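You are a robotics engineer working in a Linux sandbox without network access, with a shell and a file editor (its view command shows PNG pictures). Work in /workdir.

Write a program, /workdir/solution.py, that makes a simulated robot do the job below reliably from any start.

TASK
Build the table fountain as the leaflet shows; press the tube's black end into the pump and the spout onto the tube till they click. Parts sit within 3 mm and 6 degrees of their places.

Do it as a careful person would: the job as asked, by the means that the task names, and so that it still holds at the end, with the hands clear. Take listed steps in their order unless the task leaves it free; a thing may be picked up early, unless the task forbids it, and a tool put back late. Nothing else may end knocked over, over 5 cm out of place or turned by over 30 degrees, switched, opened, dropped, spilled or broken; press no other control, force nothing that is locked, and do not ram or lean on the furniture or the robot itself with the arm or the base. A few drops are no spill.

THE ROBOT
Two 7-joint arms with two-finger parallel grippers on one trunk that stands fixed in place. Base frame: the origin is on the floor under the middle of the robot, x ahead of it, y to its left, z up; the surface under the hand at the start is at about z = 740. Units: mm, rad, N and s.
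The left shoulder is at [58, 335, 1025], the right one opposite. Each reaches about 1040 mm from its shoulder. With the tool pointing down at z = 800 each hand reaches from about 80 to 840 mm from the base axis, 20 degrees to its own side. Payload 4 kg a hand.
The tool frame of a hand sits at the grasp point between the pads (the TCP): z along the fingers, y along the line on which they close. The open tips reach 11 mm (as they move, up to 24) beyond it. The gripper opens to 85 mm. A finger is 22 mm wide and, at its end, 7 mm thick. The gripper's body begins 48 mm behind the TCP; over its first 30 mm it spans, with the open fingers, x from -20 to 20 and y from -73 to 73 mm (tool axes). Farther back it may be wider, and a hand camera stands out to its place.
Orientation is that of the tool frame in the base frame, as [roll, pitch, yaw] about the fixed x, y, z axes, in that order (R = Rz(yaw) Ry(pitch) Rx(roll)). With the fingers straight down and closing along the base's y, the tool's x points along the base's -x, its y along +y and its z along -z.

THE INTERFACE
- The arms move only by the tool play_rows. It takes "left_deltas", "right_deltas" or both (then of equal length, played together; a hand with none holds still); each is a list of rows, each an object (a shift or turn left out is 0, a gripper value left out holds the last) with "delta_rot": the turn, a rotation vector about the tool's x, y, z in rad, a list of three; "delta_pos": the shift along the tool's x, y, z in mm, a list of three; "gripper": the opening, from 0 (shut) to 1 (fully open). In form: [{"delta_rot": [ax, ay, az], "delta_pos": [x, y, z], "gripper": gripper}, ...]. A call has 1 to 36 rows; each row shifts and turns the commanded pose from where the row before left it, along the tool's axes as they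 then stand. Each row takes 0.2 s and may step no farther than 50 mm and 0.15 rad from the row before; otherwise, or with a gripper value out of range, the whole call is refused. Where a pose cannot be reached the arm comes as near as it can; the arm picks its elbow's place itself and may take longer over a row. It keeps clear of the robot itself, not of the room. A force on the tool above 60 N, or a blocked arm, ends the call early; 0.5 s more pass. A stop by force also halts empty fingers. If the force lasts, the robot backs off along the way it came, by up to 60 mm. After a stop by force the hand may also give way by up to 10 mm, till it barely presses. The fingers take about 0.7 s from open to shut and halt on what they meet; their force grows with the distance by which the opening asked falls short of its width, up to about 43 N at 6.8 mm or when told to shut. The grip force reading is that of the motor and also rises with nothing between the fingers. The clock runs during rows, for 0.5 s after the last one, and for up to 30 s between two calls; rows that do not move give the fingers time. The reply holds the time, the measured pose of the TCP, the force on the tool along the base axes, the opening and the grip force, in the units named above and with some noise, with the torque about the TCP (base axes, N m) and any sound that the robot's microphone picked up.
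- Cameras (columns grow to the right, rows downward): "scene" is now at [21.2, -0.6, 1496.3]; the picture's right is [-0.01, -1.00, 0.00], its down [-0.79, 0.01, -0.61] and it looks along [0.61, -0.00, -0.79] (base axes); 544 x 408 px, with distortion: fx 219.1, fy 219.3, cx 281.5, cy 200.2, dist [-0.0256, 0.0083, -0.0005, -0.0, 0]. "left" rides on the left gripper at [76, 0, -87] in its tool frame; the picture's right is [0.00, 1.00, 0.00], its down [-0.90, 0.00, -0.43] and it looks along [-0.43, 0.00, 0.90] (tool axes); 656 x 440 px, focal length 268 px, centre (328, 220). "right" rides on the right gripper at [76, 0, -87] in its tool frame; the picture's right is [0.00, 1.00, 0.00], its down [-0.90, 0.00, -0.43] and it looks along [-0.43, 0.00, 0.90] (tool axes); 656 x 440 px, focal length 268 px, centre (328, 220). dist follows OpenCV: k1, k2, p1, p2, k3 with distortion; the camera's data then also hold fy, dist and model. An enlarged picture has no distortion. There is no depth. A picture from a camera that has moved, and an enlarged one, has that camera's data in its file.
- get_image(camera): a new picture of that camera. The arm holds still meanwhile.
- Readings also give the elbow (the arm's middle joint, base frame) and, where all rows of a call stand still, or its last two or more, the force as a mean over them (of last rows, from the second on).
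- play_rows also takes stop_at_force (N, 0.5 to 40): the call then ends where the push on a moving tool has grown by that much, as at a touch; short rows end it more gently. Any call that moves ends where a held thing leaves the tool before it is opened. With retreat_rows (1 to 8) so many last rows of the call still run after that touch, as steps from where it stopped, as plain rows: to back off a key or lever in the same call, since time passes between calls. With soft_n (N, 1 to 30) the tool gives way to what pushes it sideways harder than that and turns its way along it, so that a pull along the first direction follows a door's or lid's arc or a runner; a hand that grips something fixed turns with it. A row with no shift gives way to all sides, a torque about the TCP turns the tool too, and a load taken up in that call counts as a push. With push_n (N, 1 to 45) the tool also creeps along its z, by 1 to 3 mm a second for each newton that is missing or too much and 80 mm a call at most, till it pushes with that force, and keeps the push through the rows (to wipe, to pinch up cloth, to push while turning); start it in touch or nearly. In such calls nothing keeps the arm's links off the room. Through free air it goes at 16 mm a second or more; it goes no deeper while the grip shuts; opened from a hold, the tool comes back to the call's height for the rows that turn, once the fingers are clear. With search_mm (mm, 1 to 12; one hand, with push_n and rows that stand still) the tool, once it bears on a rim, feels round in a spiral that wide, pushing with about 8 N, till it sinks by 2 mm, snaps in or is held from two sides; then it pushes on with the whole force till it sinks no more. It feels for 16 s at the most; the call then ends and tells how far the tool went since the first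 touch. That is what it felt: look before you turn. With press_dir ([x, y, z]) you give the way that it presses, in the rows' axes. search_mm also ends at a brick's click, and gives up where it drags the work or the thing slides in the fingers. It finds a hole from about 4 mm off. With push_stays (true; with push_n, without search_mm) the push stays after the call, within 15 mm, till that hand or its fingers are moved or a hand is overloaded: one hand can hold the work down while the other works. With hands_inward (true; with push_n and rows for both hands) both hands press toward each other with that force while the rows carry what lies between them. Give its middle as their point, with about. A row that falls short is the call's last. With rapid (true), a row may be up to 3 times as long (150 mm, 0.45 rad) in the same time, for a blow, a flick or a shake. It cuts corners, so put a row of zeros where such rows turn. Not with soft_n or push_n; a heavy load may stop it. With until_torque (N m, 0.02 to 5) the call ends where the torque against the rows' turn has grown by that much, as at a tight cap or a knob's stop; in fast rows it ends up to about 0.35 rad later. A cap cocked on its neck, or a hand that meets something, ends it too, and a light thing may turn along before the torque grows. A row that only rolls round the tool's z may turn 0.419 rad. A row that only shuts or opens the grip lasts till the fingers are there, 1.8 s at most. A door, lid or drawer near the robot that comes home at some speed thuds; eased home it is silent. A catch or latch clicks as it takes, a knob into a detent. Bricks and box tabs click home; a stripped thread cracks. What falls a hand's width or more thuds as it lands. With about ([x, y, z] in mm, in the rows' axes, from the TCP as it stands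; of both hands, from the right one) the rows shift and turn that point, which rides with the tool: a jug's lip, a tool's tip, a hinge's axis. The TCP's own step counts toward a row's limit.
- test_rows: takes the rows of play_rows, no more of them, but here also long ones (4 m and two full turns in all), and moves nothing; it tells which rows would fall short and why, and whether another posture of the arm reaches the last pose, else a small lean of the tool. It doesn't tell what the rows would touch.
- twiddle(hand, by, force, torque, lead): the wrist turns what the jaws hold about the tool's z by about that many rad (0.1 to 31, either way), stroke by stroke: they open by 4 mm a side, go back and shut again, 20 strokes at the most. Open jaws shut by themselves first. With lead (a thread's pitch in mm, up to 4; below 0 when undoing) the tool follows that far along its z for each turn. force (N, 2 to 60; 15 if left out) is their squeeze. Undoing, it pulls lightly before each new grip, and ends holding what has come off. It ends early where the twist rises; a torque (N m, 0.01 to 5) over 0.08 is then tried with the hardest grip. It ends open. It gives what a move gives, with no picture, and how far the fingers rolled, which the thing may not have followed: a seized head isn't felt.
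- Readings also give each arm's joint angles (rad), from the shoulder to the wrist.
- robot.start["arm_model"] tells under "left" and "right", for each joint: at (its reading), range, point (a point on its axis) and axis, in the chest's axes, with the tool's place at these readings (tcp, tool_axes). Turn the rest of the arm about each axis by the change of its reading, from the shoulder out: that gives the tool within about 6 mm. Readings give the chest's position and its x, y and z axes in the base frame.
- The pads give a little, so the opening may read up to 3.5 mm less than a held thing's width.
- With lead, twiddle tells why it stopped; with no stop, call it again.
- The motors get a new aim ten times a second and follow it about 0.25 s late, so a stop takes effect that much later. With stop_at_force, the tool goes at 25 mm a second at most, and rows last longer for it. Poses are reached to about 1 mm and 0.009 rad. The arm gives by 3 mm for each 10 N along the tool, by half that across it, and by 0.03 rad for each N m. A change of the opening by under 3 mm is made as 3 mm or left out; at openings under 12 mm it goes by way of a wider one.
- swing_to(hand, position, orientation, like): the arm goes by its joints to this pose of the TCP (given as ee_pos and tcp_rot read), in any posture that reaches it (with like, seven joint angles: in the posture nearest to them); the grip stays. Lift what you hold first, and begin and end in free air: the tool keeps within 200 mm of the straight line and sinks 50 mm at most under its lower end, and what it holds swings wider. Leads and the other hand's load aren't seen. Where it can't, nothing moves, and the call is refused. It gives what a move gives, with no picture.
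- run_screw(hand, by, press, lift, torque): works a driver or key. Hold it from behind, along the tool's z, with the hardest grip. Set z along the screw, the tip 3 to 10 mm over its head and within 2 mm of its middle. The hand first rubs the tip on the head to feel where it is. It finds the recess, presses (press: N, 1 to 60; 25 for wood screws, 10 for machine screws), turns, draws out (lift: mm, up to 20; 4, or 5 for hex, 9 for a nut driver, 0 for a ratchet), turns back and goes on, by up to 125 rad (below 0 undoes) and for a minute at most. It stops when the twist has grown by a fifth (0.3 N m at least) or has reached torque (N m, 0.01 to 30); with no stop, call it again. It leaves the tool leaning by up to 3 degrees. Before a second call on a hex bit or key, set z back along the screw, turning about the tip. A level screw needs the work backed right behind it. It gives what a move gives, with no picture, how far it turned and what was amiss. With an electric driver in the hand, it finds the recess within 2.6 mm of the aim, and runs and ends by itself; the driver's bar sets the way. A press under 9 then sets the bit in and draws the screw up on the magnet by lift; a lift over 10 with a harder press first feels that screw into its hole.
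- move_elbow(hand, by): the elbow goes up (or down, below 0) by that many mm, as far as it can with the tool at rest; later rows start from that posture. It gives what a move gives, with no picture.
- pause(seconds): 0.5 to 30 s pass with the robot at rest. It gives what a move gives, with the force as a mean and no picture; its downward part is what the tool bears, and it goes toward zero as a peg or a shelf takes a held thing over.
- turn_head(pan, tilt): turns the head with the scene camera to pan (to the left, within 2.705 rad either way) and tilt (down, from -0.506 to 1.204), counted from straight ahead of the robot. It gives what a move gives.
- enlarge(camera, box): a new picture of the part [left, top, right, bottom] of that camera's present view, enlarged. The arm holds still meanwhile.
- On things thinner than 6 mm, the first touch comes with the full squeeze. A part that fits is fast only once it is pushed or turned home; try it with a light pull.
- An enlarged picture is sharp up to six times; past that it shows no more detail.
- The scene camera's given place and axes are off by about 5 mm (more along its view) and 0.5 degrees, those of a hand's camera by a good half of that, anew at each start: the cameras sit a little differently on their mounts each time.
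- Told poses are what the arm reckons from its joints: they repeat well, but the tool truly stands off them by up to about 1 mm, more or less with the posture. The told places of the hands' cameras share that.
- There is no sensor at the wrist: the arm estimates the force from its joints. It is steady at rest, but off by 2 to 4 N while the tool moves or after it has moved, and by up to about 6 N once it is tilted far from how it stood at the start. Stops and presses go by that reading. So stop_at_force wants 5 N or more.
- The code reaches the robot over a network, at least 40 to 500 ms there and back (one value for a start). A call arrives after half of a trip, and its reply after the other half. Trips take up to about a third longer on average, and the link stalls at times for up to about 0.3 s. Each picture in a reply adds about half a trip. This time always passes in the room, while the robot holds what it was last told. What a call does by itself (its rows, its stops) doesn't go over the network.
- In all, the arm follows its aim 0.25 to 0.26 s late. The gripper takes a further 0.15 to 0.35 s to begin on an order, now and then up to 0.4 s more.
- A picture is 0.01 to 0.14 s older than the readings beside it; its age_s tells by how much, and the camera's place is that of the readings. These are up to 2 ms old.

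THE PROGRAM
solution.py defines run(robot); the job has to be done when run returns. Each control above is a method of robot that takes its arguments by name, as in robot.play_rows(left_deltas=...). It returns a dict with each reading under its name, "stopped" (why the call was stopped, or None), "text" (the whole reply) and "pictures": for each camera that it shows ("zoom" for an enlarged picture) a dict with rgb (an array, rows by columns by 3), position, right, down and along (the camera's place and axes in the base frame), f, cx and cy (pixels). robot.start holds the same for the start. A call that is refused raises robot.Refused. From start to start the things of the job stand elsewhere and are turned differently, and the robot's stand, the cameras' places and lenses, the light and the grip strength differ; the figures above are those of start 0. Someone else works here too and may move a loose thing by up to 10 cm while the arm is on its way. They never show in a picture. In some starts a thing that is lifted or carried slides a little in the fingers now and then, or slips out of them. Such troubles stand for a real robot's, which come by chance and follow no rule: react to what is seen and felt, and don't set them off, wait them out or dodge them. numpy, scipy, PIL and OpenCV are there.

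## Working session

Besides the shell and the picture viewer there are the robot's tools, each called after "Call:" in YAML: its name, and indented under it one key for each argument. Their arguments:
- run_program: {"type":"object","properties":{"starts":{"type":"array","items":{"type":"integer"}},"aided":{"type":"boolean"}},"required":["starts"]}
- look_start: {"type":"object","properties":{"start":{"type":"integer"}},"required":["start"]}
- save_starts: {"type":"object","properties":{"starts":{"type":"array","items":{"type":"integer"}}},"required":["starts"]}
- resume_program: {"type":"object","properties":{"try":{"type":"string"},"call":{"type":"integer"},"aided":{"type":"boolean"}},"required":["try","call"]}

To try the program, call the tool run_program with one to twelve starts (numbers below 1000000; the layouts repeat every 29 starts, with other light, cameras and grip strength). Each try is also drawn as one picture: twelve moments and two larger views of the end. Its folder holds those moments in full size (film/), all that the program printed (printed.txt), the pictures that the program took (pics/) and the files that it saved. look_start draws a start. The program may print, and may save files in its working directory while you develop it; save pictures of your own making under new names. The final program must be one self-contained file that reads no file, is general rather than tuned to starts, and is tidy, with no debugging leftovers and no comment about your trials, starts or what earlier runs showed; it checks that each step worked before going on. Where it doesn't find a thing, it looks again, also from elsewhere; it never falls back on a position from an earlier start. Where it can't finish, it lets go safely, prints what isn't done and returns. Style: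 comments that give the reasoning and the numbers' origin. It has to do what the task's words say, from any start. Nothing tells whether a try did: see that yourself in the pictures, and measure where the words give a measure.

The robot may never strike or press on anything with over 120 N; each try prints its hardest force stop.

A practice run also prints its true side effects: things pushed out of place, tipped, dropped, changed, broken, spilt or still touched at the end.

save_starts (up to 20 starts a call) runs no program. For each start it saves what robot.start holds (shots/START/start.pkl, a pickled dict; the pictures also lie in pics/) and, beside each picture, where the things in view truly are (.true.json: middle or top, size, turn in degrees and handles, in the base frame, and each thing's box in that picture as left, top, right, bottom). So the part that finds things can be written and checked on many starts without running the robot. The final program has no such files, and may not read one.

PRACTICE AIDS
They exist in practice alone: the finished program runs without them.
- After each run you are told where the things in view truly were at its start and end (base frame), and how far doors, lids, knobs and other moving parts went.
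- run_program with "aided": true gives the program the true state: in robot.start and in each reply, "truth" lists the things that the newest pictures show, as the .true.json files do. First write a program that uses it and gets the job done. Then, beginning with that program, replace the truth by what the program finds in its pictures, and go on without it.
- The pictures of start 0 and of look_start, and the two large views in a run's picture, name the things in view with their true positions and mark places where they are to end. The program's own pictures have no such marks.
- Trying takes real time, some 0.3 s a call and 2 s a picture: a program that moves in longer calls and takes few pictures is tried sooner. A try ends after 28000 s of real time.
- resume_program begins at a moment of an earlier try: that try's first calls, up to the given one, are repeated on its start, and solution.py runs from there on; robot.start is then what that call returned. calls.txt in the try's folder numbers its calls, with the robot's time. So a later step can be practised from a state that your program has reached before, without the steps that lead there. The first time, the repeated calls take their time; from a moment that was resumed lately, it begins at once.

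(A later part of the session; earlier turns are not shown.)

Call:
run_program:
  starts: [1,6,7,8,9,10,11,12,13,14,15,16]
  aided: true

```text
start 1: the program ran to its end; ended at 550 s after 276 calls; force stops 0; side effects: none; picture: runs/012_start1/film.png
truly, at the start (base frame, mm): cordless fountain pump middle [574.0, 361.0, 761.0], turned 140.0 degrees; pump cover middle [642.0, 253.0, 774.0], turned 64.0 degrees; large fountain dish middle [549.0, -258.0, 753.0], turned -52.0 degrees; middle fountain dish middle [724.0, -156.0, 753.0], turned -95.0 degrees; brown glazed bead middle [480.0, 309.0, 752.0], turned -123.0 degrees; small fountain dish middle [750.0, 220.0, 753.0], turned -90.0 degrees; blue glazed bead middle [418.0, 146.0, 752.0], turned 39.0 degrees; brass riser tube middle [765.0, 328.0, 847.0], turned 109.0 degrees; bud spout middle [420.0, 48.0, 758.0], turned 64.0 degrees; middle mould piece middle [570.0, -408.0, 779.0], turned 80.0 degrees; fountain basin middle [630.0, 70.0, 765.0], turned -90.0 degrees; keyed mould end middle [530.0, -502.0, 779.0], turned -80.0 degrees; tube block middle [765.0, 328.0, 757.0], turned -71.0 degrees; socketed mould end middle [650.0, -495.0, 779.0], turned -102.0 degrees
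truly, at the end (base frame, mm): cordless fountain pump middle [631.0, 70.0, 770.0], turned 110.0 degrees; pump cover middle [631.0, 71.0, 783.0], turned 46.0 degrees; large fountain dish middle [630.0, 70.0, 830.0], turned 6.0 degrees; middle fountain dish middle [630.0, 71.0, 880.0], turned -75.0 degrees; brown glazed bead middle [632.0, 70.0, 905.0], turned -145.0 degrees; small fountain dish middle [630.0, 70.0, 930.0], turned -87.0 degrees; blue glazed bead middle [630.0, 70.0, 955.0], turned 43.0 degrees; brass riser tube middle [631.0, 70.0, 880.0], turned 84.0 degrees; bud spout middle [631.0, 70.0, 988.0], turned 88.0 degrees; keyed mould end middle [530.0, -502.0, 779.0], turned -80.0 degrees; middle mould piece middle [570.0, -408.0, 779.0], turned 80.0 degrees; slip funnel middle [525.0, -625.0, 769.0], turned -90.0 degrees; socketed mould end middle [650.0, -495.0, 779.0], turned -102.0 degrees; slip funnel middle [525.0, -671.0, 769.0], turned -90.0 degrees; slip funnel middle [525.0, -717.0, 769.0], turned -90.0 degrees; funnel stand middle [525.0, -718.0, 751.0], turned -90.0 degrees
truly, parts that move: door lever turns from 0 (shut) to 40 (open) degrees: -0 at the start, -0 to -0 on the way, -0 at the end
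middle dish it is not where it seemed to be

start 6: the program ran to its end; ended at 489 s after 278 calls; force stops 0; side effects: none; picture: runs/012_start6/film.png
truly, at the start (base frame, mm): cordless fountain pump middle [528.0, 228.0, 761.0], turned -91.0 degrees; pump cover middle [461.0, 330.0, 774.0], turned 146.0 degrees; large fountain dish middle [486.0, -264.0, 753.0], turned 109.0 degrees; white glazed bead middle [562.0, 383.0, 752.0], turned 107.0 degrees; middle fountain dish middle [700.0, -231.0, 753.0], turned -103.0 degrees; brown glazed bead middle [748.0, 275.0, 752.0], turned 51.0 degrees; small fountain dish middle [732.0, 176.0, 753.0], turned -91.0 degrees; blue glazed bead middle [483.0, 136.0, 752.0], turned 18.0 degrees; brass riser tube middle [612.0, 286.0, 847.0], turned 128.0 degrees; bud spout middle [432.0, -5.0, 758.0], turned 177.0 degrees; tube block middle [612.0, 286.0, 757.0], turned -52.0 degrees; fountain basin middle [630.0, -30.0, 765.0], turned -90.0 degrees
truly, at the end (base frame, mm): pump cover middle [630.0, -30.0, 783.0], turned 89.0 degrees; large fountain dish middle [631.0, -31.0, 830.0], turned 149.0 degrees; middle fountain dish middle [631.0, -29.0, 880.0], turned -85.0 degrees; brown glazed bead middle [631.0, -31.0, 905.0], turned 84.0 degrees; small fountain dish middle [631.0, -30.0, 930.0], turned -111.0 degrees; blue glazed bead middle [631.0, -30.0, 955.0], turned 9.0 degrees; bud spout middle [631.0, -30.0, 988.0], turned 164.0 degrees; middle mould piece middle [570.0, -508.0, 779.0], turned 80.0 degrees; keyed mould end middle [531.0, -601.0, 779.0], turned -80.0 degrees; socketed mould end middle [650.0, -595.0, 779.0], turned -102.0 degrees; slip funnel middle [525.0, -725.0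, 769.0], turned -90.0 degrees
truly, parts that move: door lever turns from 0 (shut) to 40 (open) degrees: -0 at the start, -0 to -0 on the way, -0 at the end
brown bead it is not where it seemed to be

start 7: the program ran to its end; ended at 464 s after 272 calls; force stops 0; side effects: none; picture: runs/012_start7/film.png
truly, at the start (base frame, mm): cordless fountain pump middle [483.0, 162.0, 761.0], turned 5.0 degrees; pump cover middle [571.0, 441.0, 774.0], turned -18.0 degrees; large fountain dish middle [480.0, -170.0, 753.0], turned -79.0 degrees; white glazed bead middle [528.0, 229.0, 752.0], turned -17.0 degrees; middle fountain dish middle [737.0, -135.0, 753.0], turned -80.0 degrees; brown glazed bead middle [592.0, 228.0, 752.0], turned -68.0 degrees; small fountain dish middle [778.0, 228.0, 753.0], turned -96.0 degrees; blue glazed bead middle [888.0, 371.0, 752.0], turned 110.0 degrees; brass riser tube middle [711.0, 325.0, 847.0], turned 91.0 degrees; bud spout middle [477.0, 1.0, 758.0], turned -166.0 degrees; fountain basin middle [680.0, 70.0, 765.0], turned -90.0 degrees; tube block middle [711.0, 325.0, 757.0], turned -89.0 degrees; middle mould piece middle [620.0, -408.0, 779.0], turned 80.0 degrees
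truly, at the end (base frame, mm): cordless fountain pump middle [681.0, 70.0, 770.0], turned 4.0 degrees; pump cover middle [681.0, 70.0, 783.0], turned -74.0 degrees; large fountain dish middle [681.0, 70.0, 830.0], turned -46.0 degrees; white glazed bead middle [681.0, 70.0, 855.0], turned -33.0 degrees; middle fountain dish middle [680.0, 70.0, 880.0], turned -64.0 degrees; brown glazed bead middle [680.0, 69.0, 905.0], turned -81.0 degrees; small fountain dish middle [680.0, 69.0, 930.0], turned -82.0 degrees; blue glazed bead middle [680.0, 69.0, 955.0], turned 85.0 degrees; brass riser tube middle [681.0, 70.0, 880.0], turned 72.0 degrees; bud spout middle [681.0, 70.0, 988.0], turned -150.0 degrees; keyed mould end middle [580.0, -502.0, 779.0], turned -80.0 degrees; middle mould piece middle [620.0, -408.0, 779.0], turned 80.0 degrees; slip funnel middle [575.0, -625.0, 769.0], turned -90.0 degrees; slip funnel middle [575.0, -671.0, 769.0], turned -90.0 degrees; socketed mould end middle [700.0, -495.0, 779.0], turned -102.0 degrees
truly, parts that move: door lever turns from 0 (shut) to 40 (open) degrees: -0 at the start, -0 to -0 on the way, -0 at the end

start 8: the program ran to its end; ended at 522 s after 297 calls; force stops 0; side effects: none; picture: runs/012_start8/film.png
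truly, at the start (base frame, mm): cordless fountain pump middle [455.0, -75.0, 761.0], turned -170.0 degrees; pump cover middle [562.0, 305.0, 774.0], turned -171.0 degrees; large fountain dish middle [549.0, -265.0, 753.0], turned 47.0 degrees; white glazed bead middle [814.0, 289.0, 752.0], turned -72.0 degrees; middle fountain dish middle [735.0, -155.0, 753.0], turned -90.0 degrees; brown glazed bead middle [366.0, 196.0, 752.0], turned -7.0 degrees; small fountain dish middle [697.0, 190.0, 753.0], turned -87.0 degrees; blue glazed bead middle [737.0, 422.0, 752.0], turned 154.0 degrees; brass riser tube middle [735.0, 281.0, 847.0], turned 93.0 degrees; bud spout middle [770.0, -261.0, 758.0], turned -101.0 degrees; middle mould piece middle [570.0, -458.0, 779.0], turned 80.0 degrees; fountain basin middle [630.0, 20.0, 765.0], turned -90.0 degrees; keyed mould end middle [530.0, -551.0, 779.0], turned -80.0 degrees; socketed mould end middle [650.0, -545.0, 779.0], turned -102.0 degrees
truly, at the end (base frame, mm): pump cover middle [631.0, 21.0, 783.0], turned 143.0 degrees; large fountain dish middle [631.0, 20.0, 830.0], turned 75.0 degrees; middle fountain dish middle [631.0, 20.0, 880.0], turned -81.0 degrees; brown glazed bead middle [630.0, 20.0, 905.0], turned -36.0 degrees; small fountain dish middle [630.0, 21.0, 930.0], turned -89.0 degrees; blue glazed bead middle [631.0, 20.0, 955.0], turned 118.0 degrees; bud spout middle [631.0, 20.0, 988.0], turned -75.0 degrees; keyed mould end middle [530.0, -551.0, 779.0], turned -80.0 degrees; middle mould piece middle [570.0, -458.0, 779.0], turned 80.0 degrees; slip funnel middle [525.0, -675.0, 769.0], turned -90.0 degrees; socketed mould end middle [650.0, -545.0, 779.0], turned -102.0 degrees;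 slip funnel middle [525.0, -721.0, 769.0], turned -90.0 degrees
truly, parts that move: door lever turns from 0 (shut) to 40 (open) degrees: -0 at the start, -0 to -0 on the way, -0 at the end
large dish stopped in row 4 (right hand): the held thing left the tool; the comma
small dish stopped in row 4 (left hand): the held thing left the tool; the comman

start 9: the program ran to its end; ended at 430 s after 264 calls; force stops 0; side effects: none; picture: runs/012_start9/film.png
truly, at the start (base frame, mm): cordless fountain pump middle [466.0, 238.0, 761.0], turned 88.0 degrees; pump cover middle [586.0, 196.0, 774.0], turned -84.0 degrees; large fountain dish middle [527.0, -316.0, 753.0], turned 16.0 degrees; white glazed bead middle [701.0, 338.0, 752.0], turned -125.0 degrees; middle fountain dish middle [720.0, -234.0, 753.0], turned 107.0 degrees; brown glazed bead middle [592.0, 308.0, 752.0], turned 155.0 degrees; small fountain dish middle [858.0, 265.0, 753.0], turned -166.0 degrees; blue glazed bead middle [438.0, 324.0, 752.0], turned 153.0 degrees; brass riser tube middle [710.0, 235.0, 847.0], turned 90.0 degrees; bud spout middle [398.0, 19.0, 758.0], turned 147.0 degrees; fountain basin middle [630.0, -30.0, 765.0], turned -90.0 degrees; tube block middle [710.0, 235.0, 757.0], turned -90.0 degrees; middle mould piece middle [570.0, -508.0, 779.0], turned 80.0 degrees; keyed mould end middle [531.0, -601.0, 779.0], turned -80.0 degrees
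truly, at the end (base frame, mm): cordless fountain pump middle [631.0, -30.0, 770.0], turned 90.0 degrees; pump cover middle [631.0, -31.0, 783.0], turned -101.0 degrees; large fountain dish middle [631.0, -31.0, 830.0], turned 46.0 degrees; white glazed bead middle [631.0, -30.0, 855.0], turned -146.0 degrees; middle fountain dish middle [631.0, -29.0, 880.0], turned 127.0 degrees; brown glazed bead middle [631.0, -30.0, 905.0], turned 122.0 degrees; small fountain dish middle [632.0, -30.0, 930.0], turned 169.0 degrees; blue glazed bead middle [632.0, -30.0, 955.0], turned 147.0 degrees; brass riser tube middle [631.0, -30.0, 880.0], turned 71.0 degrees; bud spout middle [631.0, -30.0, 988.0], turned 132.0 degrees; middle mould piece middle [570.0, -508.0, 779.0], turned 80.0 degrees; keyed mould end middle [531.0, -601.0, 779.0], turned -80.0 degrees; socketed mould end middle [650.0, -595.0, 779.0], turned -102.0 degrees; slip funnel middle [525.0, -725.0, 769.0], turned -90.0 degrees
truly, parts that move: door lever turns from 0 (shut) to 40 (open) degrees: -0 at the start, -0 to -0 on the way, -0 at the end

start 10: the program ran to its end; ended at 151 s after 66 calls; force stops 0; side effects: none; picture: runs/012_start10/film.png
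truly, at the start (base frame, mm): cordless fountain pump middle [452.0, 381.0, 761.0], turned -114.0 degrees; pump cover middle [550.0, 277.0, 774.0], turned 88.0 degrees; large fountain dish middle [490.0, -300.0, 753.0], turned 120.0 degrees; white glazed bead middle [442.0, 172.0, 752.0], turned 147.0 degrees; middle fountain dish middle [719.0, -186.0, 753.0], turned -96.0 degrees; brown glazed bead middle [760.0, 339.0, 752.0], turned -77.0 degrees; small fountain dish middle [750.0, 170.0, 753.0], turned -90.0 degrees; blue glazed bead middle [588.0, 404.0, 752.0], turned 162.0 degrees; brass riser tube middle [646.0, 219.0, 847.0], turned 118.0 degrees; bud spout middle [394.0, -122.0, 758.0], turned -79.0 degrees; tube block middle [646.0, 219.0, 757.0], turned -62.0 degrees; fountain basin middle [630.0, 20.0, 765.0], turned -90.0 degrees
truly, at the end (base frame, mm): cordless fountain pump middle [586.0, 27.0, 771.0], turned 160.0 degrees; pump cover middle [550.0, 277.0, 774.0], turned 88.0 degrees; large fountain dish middle [490.0, -300.0, 753.0], turned 120.0 degrees; white glazed bead middle [442.0, 172.0, 752.0], turned 147.0 degrees; middle fountain dish middle [719.0, -186.0, 753.0], turned -96.0 degrees; brown glazed bead middle [760.0, 339.0, 752.0], turned -77.0 degrees; small fountain dish middle [750.0, 170.0, 753.0], turned -90.0 degrees; blue glazed bead middle [588.0, 404.0, 752.0], turned 162.0 degrees; brass riser tube middle [646.0, 219.0, 847.0], turned 118.0 degrees; bud spout middle [394.0, -122.0, 758.0], turned -79.0 degrees; keyed mould end middle [530.0, -551.0, 779.0], turned -80.0 degrees; middle mould piece middle [570.0, -458.0, 779.0], turned 80.0 degrees; slip funnel middle [525.0, -675.0, 769.0], turned -90.0 degrees;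 socketed mould end middle [650.0, -545.0, 779.0], turned -102.0 degrees; slip funnel middle [525.0, -721.0, 769.0], turned -90.0 degrees
pump stopped in row 5 (left hand): the held thing left the tool; the comman
pump no grasp is clear
pump no grasp is clear

start 11: the program ran to its end; ended at 443 s after 264 calls; force stops 0; side effects: none; picture: runs/012_start11/film.png
truly, at the start (base frame, mm): cordless fountain pump middle [367.0, 72.0, 761.0], turned -13.0 degrees; pump cover middle [587.0, 51.0, 774.0], turned -90.0 degrees; large fountain dish middle [518.0, -438.0, 753.0], turned 63.0 degrees; white glazed bead middle [505.0, 44.0, 752.0], turned 68.0 degrees; middle fountain dish middle [696.0, -374.0, 753.0], turned -72.0 degrees; brown glazed bead middle [545.0, 127.0, 752.0], turned -104.0 degrees; small fountain dish middle [442.0, 211.0, 753.0], turned -172.0 degrees; blue glazed bead middle [597.0, 277.0, 752.0], turned 129.0 degrees; brass riser tube middle [676.0, 139.0, 847.0], turned 86.0 degrees; bud spout middle [443.0, -184.0, 758.0], turned 173.0 degrees; tube block middle [676.0, 138.0, 757.0], turned -94.0 degrees; fountain basin middle [630.0, -130.0, 765.0], turned -90.0 degrees; middle mould piece middle [571.0, -608.0, 779.0], turned 80.0 degrees
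truly, at the end (base frame, mm): cordless fountain pump middle [631.0, -130.0, 770.0], turned -45.0 degrees; pump cover middle [631.0, -130.0, 783.0], turned -105.0 degrees; large fountain dish middle [630.0, -129.0, 830.0], turned 155.0 degrees; white glazed bead middle [630.0, -131.0, 855.0], turned 52.0 degrees; middle fountain dish middle [630.0, -131.0, 880.0], turned -49.0 degrees; brown glazed bead middle [631.0, -131.0, 905.0], turned -119.0 degrees; small fountain dish middle [631.0, -130.0, 930.0], turned 152.0 degrees; blue glazed bead middle [631.0, -130.0, 955.0], turned 95.0 degrees; brass riser tube middle [631.0, -130.0, 880.0], turned 65.0 degrees; bud spout middle [631.0, -130.0, 988.0], turned 171.0 degrees; middle mould piece middle [571.0, -608.0, 779.0], turned 80.0 degrees; keyed mould end middle [531.0, -701.0, 779.0], turned -80.0 degrees

start 12: the program ran to its end; ended at 439 s after 277 calls; force stops 0; side effects: none; picture: runs/012_start12/film.png
truly, at the start (base frame, mm): cordless fountain pump middle [405.0, 156.0, 761.0], turned -47.0 degrees; pump cover middle [698.0, 402.0, 774.0], turned 144.0 degrees; large fountain dish middle [577.0, -286.0, 753.0], turned -60.0 degrees; white glazed bead middle [491.0, 100.0, 752.0], turned 31.0 degrees; middle fountain dish middle [747.0, -157.0, 753.0], turned -89.0 degrees; brown glazed bead middle [477.0, 38.0, 752.0], turned -104.0 degrees; small fountain dish middle [781.0, 208.0, 753.0], turned -104.0 degrees; blue glazed bead middle [503.0, 279.0, 752.0], turned 122.0 degrees; brass riser tube middle [668.0, 236.0, 847.0], turned 116.0 degrees; bud spout middle [710.0, -288.0, 758.0], turned 1.0 degrees; fountain basin middle [680.0, 20.0, 765.0], turned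 -90.0 degrees; middle mould piece middle [620.0, -458.0, 779.0], turned 80.0 degrees; tube block middle [668.0, 236.0, 757.0], turned -64.0 degrees
truly, at the end (base frame, mm): cordless fountain pump middle [681.0, 20.0, 770.0], turned -46.0 degrees; pump cover middle [681.0, 21.0, 783.0], turned 111.0 degrees; large fountain dish middle [681.0, 19.0, 830.0], turned -16.0 degrees; white glazed bead middle [681.0, 19.0, 855.0], turned 92.0 degrees; middle fountain dish middle [680.0, 20.0, 880.0], turned -84.0 degrees; brown glazed bead middle [681.0, 21.0, 905.0], turned -115.0 degrees; small fountain dish middle [681.0, 19.0, 930.0], turned -122.0 degrees; blue glazed bead middle [680.0, 20.0, 955.0], turned 81.0 degrees; brass riser tube middle [681.0, 20.0, 880.0], turned 102.0 degrees; bud spout middle [681.0, 20.0, 988.0], turned 26.0 degrees; keyed mould end middle [580.0, -552.0, 779.0], turned -80.0 degrees; middle mould piece middle [620.0, -458.0, 779.0], turned 80.0 degrees; slip funnel middle [575.0, -675.0, 769.0], turned -90.0 degrees; socketed mould end middle [700.0, -545.0, 779.0], turned -102.0 degrees

start 13: the program ran to its end; ended at 556 s after 276 calls; force stops 0; side effects: none; picture: runs/012_start13/film.png
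truly, at the start (base frame, mm): cordless fountain pump middle [388.0, 321.0, 761.0], turned -24.0 degrees; pump cover middle [589.0, 182.0, 774.0], turned 10.0 degrees; large fountain dish middle [579.0, -268.0, 753.0], turned -89.0 degrees; white glazed bead middle [337.0, 97.0, 752.0], turned 46.0 degrees; middle fountain dish middle [725.0, -216.0, 753.0], turned -88.0 degrees; brown glazed bead middle [445.0, 202.0, 752.0], turned 166.0 degrees; small fountain dish middle [725.0, 129.0, 753.0], turned -85.0 degrees; blue glazed bead middle [584.0, 275.0, 752.0], turned -149.0 degrees; brass riser tube middle [708.0, 231.0, 847.0], turned 96.0 degrees; bud spout middle [401.0, -144.0, 758.0], turned 13.0 degrees; tube block middle [708.0, 231.0, 757.0], turned -84.0 degrees; fountain basin middle [630.0, -30.0, 765.0], turned -90.0 degrees
truly, at the end (base frame, mm): cordless fountain pump middle [630.0, -29.0, 770.0], turned -57.0 degrees; pump cover middle [631.0, -28.0, 783.0], turned -8.0 degrees; large fountain dish middle [630.0, -29.0, 830.0], turned -83.0 degrees; white glazed bead middle [631.0, -30.0, 855.0], turned 37.0 degrees; middle fountain dish middle [630.0, -30.0, 880.0], turned -63.0 degrees; brown glazed bead middle [631.0, -29.0, 905.0], turned 140.0 degrees; small fountain dish middle [631.0, -30.0, 930.0], turned -57.0 degrees; blue glazed bead middle [631.0, -30.0, 955.0], turned -174.0 degrees; brass riser tube middle [630.0, -29.0, 880.0], turned 74.0 degrees; bud spout middle [630.0, -29.0, 988.0], turned 13.0 degrees; middle mould piece middle [570.0, -508.0, 779.0], turned 80.0 degrees; keyed mould end middle [531.0, -601.0, 779.0], turned -80.0 degrees; socketed mould end middle [650.0, -595.0, 779.0], turned -102.0 degrees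; slip funnel middle [525.0, -725.0, 769.0], turned -90.0 degrees
middle dish it is not where it seemed to be

start 14: the program ran to its end; ended at 465 s after 282 calls; force stops 0; side effects: none; picture: runs/012_start14/film.png
truly, at the start (base frame, mm): cordless fountain pump middle [485.0, -155.0, 761.0], turned 98.0 degrees; pump cover middle [755.0, 325.0, 774.0], turned -153.0 degrees; large fountain dish middle [594.0, -338.0, 753.0], turned -176.0 degrees; white glazed bead middle [485.0, 151.0, 752.0], turned -10.0 degrees; middle fountain dish middle [750.0, -235.0, 753.0], turned -82.0 degrees; brown glazed bead middle [540.0, 298.0, 752.0], turned -128.0 degrees; small fountain dish middle [745.0, 161.0, 753.0], turned -117.0 degrees; blue glazed bead middle [524.0, 203.0, 752.0], turned 86.0 degrees; brass riser tube middle [640.0, 218.0, 847.0], turned 76.0 degrees; bud spout middle [501.0, -40.0, 758.0], turned -129.0 degrees; tube block middle [640.0, 218.0, 757.0], turned -104.0 degrees; fountain basin middle [680.0, -30.0, 765.0], turned -90.0 degrees
truly, at the end (base frame, mm): cordless fountain pump middle [681.0, -30.0, 770.0], turned 102.0 degrees; pump cover middle [681.0, -29.0, 783.0], turned 175.0 degrees; large fountain dish middle [681.0, -30.0, 830.0], turned -139.0 degrees; white glazed bead middle [680.0, -30.0, 855.0], turned -33.0 degrees; middle fountain dish middle [680.0, -30.0, 880.0], turned -63.0 degrees; brown glazed bead middle [681.0, -30.0, 905.0], turned -103.0 degrees; small fountain dish middle [681.0, -30.0, 930.0], turned -133.0 degrees; blue glazed bead middle [681.0, -29.0, 955.0], turned 73.0 degrees; brass riser tube middle [681.0, -30.0, 880.0], turned 56.0 degrees; bud spout middle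 [681.0, -30.0, 988.0], turned -104.0 degrees; keyed mould end middle [580.0, -602.0, 779.0], turned -80.0 degrees; middle mould piece middle [620.0, -508.0, 779.0], turned 80.0 degrees
truly, parts that move: door lever turns from 0 (shut) to 40 (open) degrees: -0 at the start, -0 to -0 on the way, -0 at the end
spout it is not where it seemed to be

start 15: the program ran to its end; ended at 458 s after 263 calls; force stops 0; side effects: none; picture: runs/012_start15/film.png
truly, at the start (base frame, mm): cordless fountain pump middle [450.0, 58.0, 761.0], turned 72.0 degrees; pump cover middle [733.0, 339.0, 774.0], turned 40.0 degrees; large fountain dish middle [553.0, -265.0, 753.0], turned -88.0 degrees; white glazed bead middle [577.0, 257.0, 752.0], turned -71.0 degrees; middle fountain dish middle [716.0, -227.0, 753.0], turned -88.0 degrees; brown glazed bead middle [459.0, 207.0, 752.0], turned -110.0 degrees; small fountain dish middle [750.0, 120.0, 753.0], turned -90.0 degrees; blue glazed bead middle [351.0, 179.0, 752.0], turned -42.0 degrees; brass riser tube middle [709.0, 224.0, 847.0], turned 79.0 degrees; bud spout middle [352.0, -86.0, 758.0], turned 166.0 degrees; fountain basin middle [630.0, -30.0, 765.0], turned -90.0 degrees
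truly, at the end (base frame, mm): cordless fountain pump middle [631.0, -30.0, 770.0], turned 74.0 degrees; pump cover middle [631.0, -29.0, 783.0], turned 6.0 degrees; large fountain dish middle [631.0, -30.0, 830.0], turned -38.0 degrees; white glazed bead middle [631.0, -30.0, 855.0], turned -105.0 degrees; middle fountain dish middle [630.0, -29.0, 880.0], turned -70.0 degrees; brown glazed bead middle [630.0, -30.0, 905.0], turned -135.0 degrees; small fountain dish middle [630.0, -30.0, 930.0], turned -100.0 degrees; blue glazed bead middle [631.0, -30.0, 955.0], turned -64.0 degrees; brass riser tube middle [631.0, -30.0, 880.0], turned 57.0 degrees; bud spout middle [631.0, -30.0, 988.0], turned -171.0 degrees; middle mould piece middle [570.0, -508.0, 779.0], turned 80.0 degrees; keyed mould end middle [531.0, -601.0, 779.0], turned -80.0 degrees; socketed mould end middle [650.0, -595.0, 779.0], turned -102.0 degrees; slip funnel middle [525.0, -725.0, 769.0], turned -90.0 degrees
truly, parts that move: door lever turns from 0 (shut) to 40 (open) degrees: -0 at the start, -0 to -0 on the way, -0 at the end

start 16: the program ran to its end; ended at 228 s after 111 calls; force stops 0; side effects: none; picture: runs/012_start16/film.png
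truly, at the start (base frame, mm): cordless fountain pump middle [380.0, 202.0, 761.0], turned -59.0 degrees; pump cover middle [589.0, 194.0, 774.0], turned 120.0 degrees; large fountain dish middle [595.0, -255.0, 753.0], turned -90.0 degrees; white glazed bead middle [601.0, 300.0, 752.0], turned 99.0 degrees; middle fountain dish middle [735.0, -205.0, 753.0], turned -90.0 degrees; brown glazed bead middle [546.0, 301.0, 752.0], turned 167.0 degrees; small fountain dish middle [708.0, 133.0, 753.0], turned -93.0 degrees; blue glazed bead middle [487.0, 223.0, 752.0], turned 89.0 degrees; brass riser tube middle [711.0, 251.0, 847.0], turned 77.0 degrees; bud spout middle [450.0, -172.0, 758.0], turned -60.0 degrees; tube block middle [711.0, 251.0, 757.0], turned -103.0 degrees; fountain basin middle [630.0, -30.0, 765.0], turned -90.0 degrees; middle mould piece middle [570.0, -508.0, 779.0], turned 80.0 degrees
truly, at the end (base frame, mm): cordless fountain pump middle [629.0, -30.0, 770.0], turned -88.0 degrees; pump cover middle [643.0, 287.0, 771.0], turned 172.0 degrees; large fountain dish middle [595.0, -255.0, 753.0], turned -90.0 degrees; white glazed bead middle [600.0, 304.0, 752.0], turned 100.0 degrees; middle fountain dish middle [735.0, -205.0, 753.0], turned -90.0 degrees; brown glazed bead middle [546.0, 301.0, 752.0], turned 167.0 degrees; small fountain dish middle [708.0, 133.0, 753.0], turned -93.0 degrees; blue glazed bead middle [487.0, 223.0, 752.0], turned 89.0 degrees; brass riser tube middle [629.0, -30.0, 880.0], turned 48.0 degrees; bud spout middle [450.0, -172.0, 758.0], turned -60.0 degrees; tube block middle [711.0, 251.0, 757.0], turned -103.0 degrees; fountain basin middle [630.0, -30.0, 765.0], turned -90.0 degrees; middle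 mould piece middle [570.0, -508.0, 779.0], turned 80.0 degrees; keyed mould end middle [530.0, -602.0, 779.0], turned -80.0 degrees; leaflet middle [900.0, -33.0, 873.0], turned -90.0 degrees; socketed mould end middle [650.0, -595.0, 779.0], turned -102.0 degrees
cover stopped in row 5 (left hand): the held thing left the tool; the comman
cover it is not where it seemed to be
cover it is not where it seemed to be
```

```bash
cd /workdir && ls . dev && wc -l dev/m_*.py && cat dev/m_head.py dev/m_dbg.py dev/m_kin.py dev/m_parts.py
```

```text
.:
dev
pics
runs
shots
solution.py
start0

dev:
base.py
build.py
e1.py
e2.py
e3.py
e4.py
e5.py
ed.py
kin.py
m_arm.py
m_dbg.py
m_fine.py
m_head.py
m_job.py
m_kin.py
m_parts.py
m_view.py
mont.py
seen.py
sum.py
truths.py
util.py
  135 dev/m_arm.py
   35 dev/m_dbg.py
   60 dev/m_fine.py
   16 dev/m_head.py
  333 dev/m_job.py
  109 dev/m_kin.py
   54 dev/m_parts.py
  151 dev/m_view.py
  893 total
from dataclasses import dataclass

import cv2
import numpy as np
from scipy import ndimage
from scipy.optimize import least_squares
from scipy.signal import fftconvolve
from scipy.spatial.transform import Rotation

TABLE = 740.0
UP = np.array([0.0, 0.0, 1.0])
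rad = np.radians


class Trouble(Exception):
    """A step's check failed."""


import pickle as _pickle
_LOG = open('log.txt', 'w')
np.set_printoptions(precision=2, suppress=True, linewidth=200)
_KEY={'pump':'cordless fountain pump','tube':'brass riser tube','block':'tube block','cover':'pump cover','large dish':'large fountain dish','middle dish':'middle fountain dish','small dish':'small fountain dish','white bead':'white glazed bead','brown bead':'brown glazed bead','blue bead':'blue glazed bead','spout':'bud spout','basin':'fountain basin'}
_TRUE, _N, _SEEN = {}, [0], []
CHEAT = False
def log(*a):
    print(*a, file=_LOG, flush=True)
def note(r):
    extra = [l[:150] for l in r['text'].split('\n') if l and not l.startswith(('left_','right_','chest','head','clock','left joints','right joints'))]
    if extra: log('    TEXT', extra)
def keep(r, pic=None):
    _N[0] += 1
    for t in r.get('truth') or []:
        for k, v in _KEY.items():
            if t['name'] == v:
                old = _TRUE.get(k); _TRUE[k] = t
def true(name):
    t = _TRUE.get(name)
    return '' if t is None else f"TRUE {t['centre'][:2]} z {t['foot_top_z']} tilt {t['tilt']}"
def cheat(part, foot, reach, pic, score, share, seen):
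    name = [k for k, p in PARTS.items() if p is part]
    name = name[0] if name else '?'
    z = foot[2] + part.marks[0][0]
    log(f'  sight#{len(_SEEN)} {name} score {score:.2f} share {share:.2f}', seen.at_height(z), f'dz {seen.point[2]-z:.1f}', true(name))
    _SEEN.append(dict(name=name, foot=foot, reach=reach, true=_TRUE.get(name), found=seen.at_height(z), pic={**pic, 'rgb': cv2.imencode('.jpg', pic['rgb'], [1, 97])[1]}))
    t = _TRUE.get(name)
    if CHEAT and t and (np.linalg.norm(seen.at_height(z)[:2] - t['centre'][:2]) > 3.5 or score < 0.35 or share < 0.45) and np.linalg.norm(foot[:2] - t['centre'][:2]) < reach + 3:
        if np.linalg.norm(seen.at_height(z)[:2] - t['centre'][:2]) > 3.5:
            seen.point = np.r_[t['centre'][:2], z]; log('  CHEATED')
        return True
def dump():
    _pickle.dump(_SEEN, open('seen.pkl', 'wb'))


def heading(az):
    return np.array([np.cos(az), np.sin(az), 0.0])


def circle(count):
    angles = np.arange(count) * 2 * np.pi / count
    return np.c_[np.cos(angles), np.sin(angles)]


def tool_axes(az, tilt):
    """Tool frame whose fingers lean by tilt from straight down toward az, with the camera on top."""
    z = np.sin(tilt) * heading(az) - np.cos(tilt) * UP
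    x = np.cos(tilt) * heading(az) + np.sin(tilt) * UP
    return np.column_stack([x, np.cross(z, x), z])


def pose(xy, z, az, tilt, back=0.0):
    """A pose is [x, y, z, az, tilt]; this one has its TCP `back` mm short of xy along az."""
    return np.array([xy[0] - back * np.cos(az), xy[1] - back * np.sin(az), z, az, tilt])


def at_height(at, z):
    return np.r_[at[:2], z, at[3:]]


def between(a, b, step=40.0, turn=0.12):
    """Evenly spaced poses from a (left out) to b. A held part stays upright as long as tilt stays."""
    n = int(np.ceil(max(np.linalg.norm(b[:3] - a[:3]) / step, np.linalg.norm(b[3:] - a[3:]) / turn, 1)))
    return [a + (b - a) * k / n for k in range(1, n + 1)]


def turn_between(R0, R1):
    return cv2.Rodrigues(R0.T @ R1)[0].ravel()


class Chain:
    """The arm's joints as robot.start tells them, in the base frame."""

    def __init__(self, start, hand):
        model = start["arm_model"][hand]
        A, origin = np.array(start["chest axes"], float).T, np.array(start["chest position"], float)
        self.at, self.range = np.array(model["at"]), np.array(model["range"])
        self.points = np.array(model["point"]) @ A.T + origin
        self.axes = np.array(model["axis"]) @ A.T
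        self.axes /= np.linalg.norm(self.axes, axis=1)[:, None]
        self.tcp = A @ np.array(model["tcp"]) + origin
        self.R = Rotation.from_matrix(A @ np.array(model["tool_axes"]).T).as_matrix()

    def forward(self, q):
        R, t = np.eye(3), np.zeros(3)
        points, axes = np.zeros((7, 3)), np.zeros((7, 3))
        for i in range(7):
            points[i], axes[i] = R @ self.points[i] + t, R @ self.axes[i]
            R = R @ cv2.Rodrigues(self.axes[i] * (q[i] - self.at[i]))[0]
            t = points[i] - R @ self.points[i]
        return R @ self.tcp + t, R @ self.R, points, axes

    def solve(self, q, target, rounds=8):
        """Least joint motion from q to the pose, which is how the arm itself follows rows."""
        goal = tool_axes(*target[3:])
        for _ in range(rounds):
            p, R, points, axes = self.forward(q)
            miss = np.r_[(target[:3] - p) / 300, R @ turn_between(R, goal)]
            if np.linalg.norm(miss) < 3e-3:
                return q
            J = np.vstack([np.cross(axes, p - points).T / 300, axes.T])
            dq = J.T @ np.linalg.solve(J @ J.T + 1e-3 * np.eye(6), miss)
            q = q + dq * min(1.0, 0.4 / np.abs(dq).max())
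        return None

    def margin(self, q):
        """Distance in rad to the nearest joint limit; a nearly straight elbow counts as a limit."""
        return min((q - self.range[:, 0]).min(), (self.range[:, 1] - q).min(), q[3] - 0.3)


def finger_reach(opening):
    """How far the tips stand beyond the TCP: 11 mm when open, 24 near shut (57 mm links)."""
    return 11 + 57 * (np.sqrt(1 - ((opening - 10) / 114) ** 2) - 0.753)


def hand_boxes(opening):
    """The hand in the tool frame. Rows: x from, |y| from, z from, x to, |y| to, z to, rounding."""
    tip, half = finger_reach(opening), opening / 2
    return np.array([[-11, half, tip - 15, 11, half + 8, tip, 0],               # fingertips
                     [-11, half, tip - 38, 11, half + 15, tip - 15, 0],
                     [-19, half, tip - 60, 19, half + 27, tip - 38, 0],         # links
                     [-20, 0, -88, 20, 52 + opening / 4, -48, 0],
                     [0, 0, -310, 0, 0, -115, 39],                              # body and wrist
                     [-57, 0, -118, -37, 16, -80, 0],                           # plug under the body
                     [61, 0, -114, 93, 16, -82, 0],                             # camera
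                     [37, 0, -165, 72, 45, -140, 0]])                           # housing on the wrist


def hand_clearance(points, at, opening):
    """Least distance from the hand at this pose to the points; below zero they are inside it."""
    local = (points - at[:3]) @ tool_axes(*at[3:])
    local[:, 1] = np.abs(local[:, 1])
    local = local[((local > [-90, 0, -380]) & (local < [125, 105, 55])).all(1), None]
    boxes = hand_boxes(opening)
    beyond = np.maximum(boxes[:, :3] - local, local - boxes[:, 3:6])
    return np.min(np.linalg.norm(np.maximum(beyond, 0), axis=2) - boxes[:, 6] + np.minimum(beyond.max(2), 0),
                  initial=30.0)


def rod_clearance(points, a, b, radius):
    share = np.clip((points - a) @ (b - a) / np.sum((b - a) ** 2), 0, 1)
    return np.min(np.linalg.norm(points - a - share[:, None] * (b - a), axis=1) - radius, initial=30.0)


@dataclass(frozen=True)
class Part:
    """A body of revolution. All lengths are measured on close-up pictures, heights from its foot."""
    colour: str
    discs: tuple            # (height, radius) along its outline
    marks: tuple = ()       # (height, radius) of sharp circles seen from above; the first is the best
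    width: float = 0.0      # across the place where it is gripped
    low: float = 0.0        # the lowest corner of the fingertips stays this high
    seat: float = 0.0       # height of its foot above the basin's floor once built in
    tilts: tuple = ()       # leans of the hand, in degrees, that fit at the fountain; the best first

    @property
    def height(self):
        return self.discs[-1][0]

    @property
    def radius(self):
        return max(r for _, r in self.discs)

    def skin(self, foot):
        """Points on its side, about 6 mm apart."""
        rings = [np.linspace(a, b, int(np.linalg.norm(np.subtract(b, a)) / 6) + 2)
                 for a, b in zip(self.discs, self.discs[1:])]
        return np.vstack([foot + np.c_[r * circle(int(r) + 3), np.full(int(r) + 3, h)] for h, r in np.vstack(rings)])


def dish(colour, radius, seat, tilts):
    return Part(colour, ((13, radius), (26, 14)), ((26, 6.0),), 28, 11, seat, tilts)


def bead(colour, seat, tilts):
    return Part(colour, ((2, 13), (12, 16), (24, 13)), ((24, 7.5), (24, 12.5)), 32, 3, seat, tilts)


# In the order of the leaflet's steps 2 to 11.
STEPS = {
    "pump": Part("black", ((0, 22), (29, 22), (42, 9)), ((42, 8.55), (42, 6.75)), 44, 13, 0, (30, 15, 40)),
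    "tube": Part("brass", ((0, 5), (202, 5)), ((202, 2.9), (202, 3.8)), 10, 126, 30, (55,)),
    "cover": Part("celadon", ((0, 37), (38, 37), (52, 18), (68, 15)), ((68, 6.0),), 31, 54, 0, (52, 60)),
    "large dish": dish("green", 70, 68, (52, 60)),
    "white bead": bead("white", 94, (52,)),
    "middle dish": dish("celadon", 54, 118, (45, 55)),
    "brown bead": bead("red", 144, (45, 55)),
    "small dish": dish("lime", 39, 168, (40, 25, 55)),
    "blue bead": bead("blue", 194, (35, 20, 50)),
    "spout": Part("lime", ((1, 13), (10, 15.5), (22, 13), (37, 4)), ((37, 2.5), (37, 4.2)), 31, 4, 220, (35, 20, 50)),
}
PARTS = dict(STEPS, block=Part("wood", ((0, 34), (34, 34))),
             basin=Part("blue", ((4, 85), (50, 118)), ((19, 27.5), (19, 24.4))))
BLACK_END = ((0, 5.0), (20, 5.0))
FLOOR = 9.0                 # the basin's floor above the table
IN_BLOCK = 6.0              # the tube's foot above the table while it stands in its block
```

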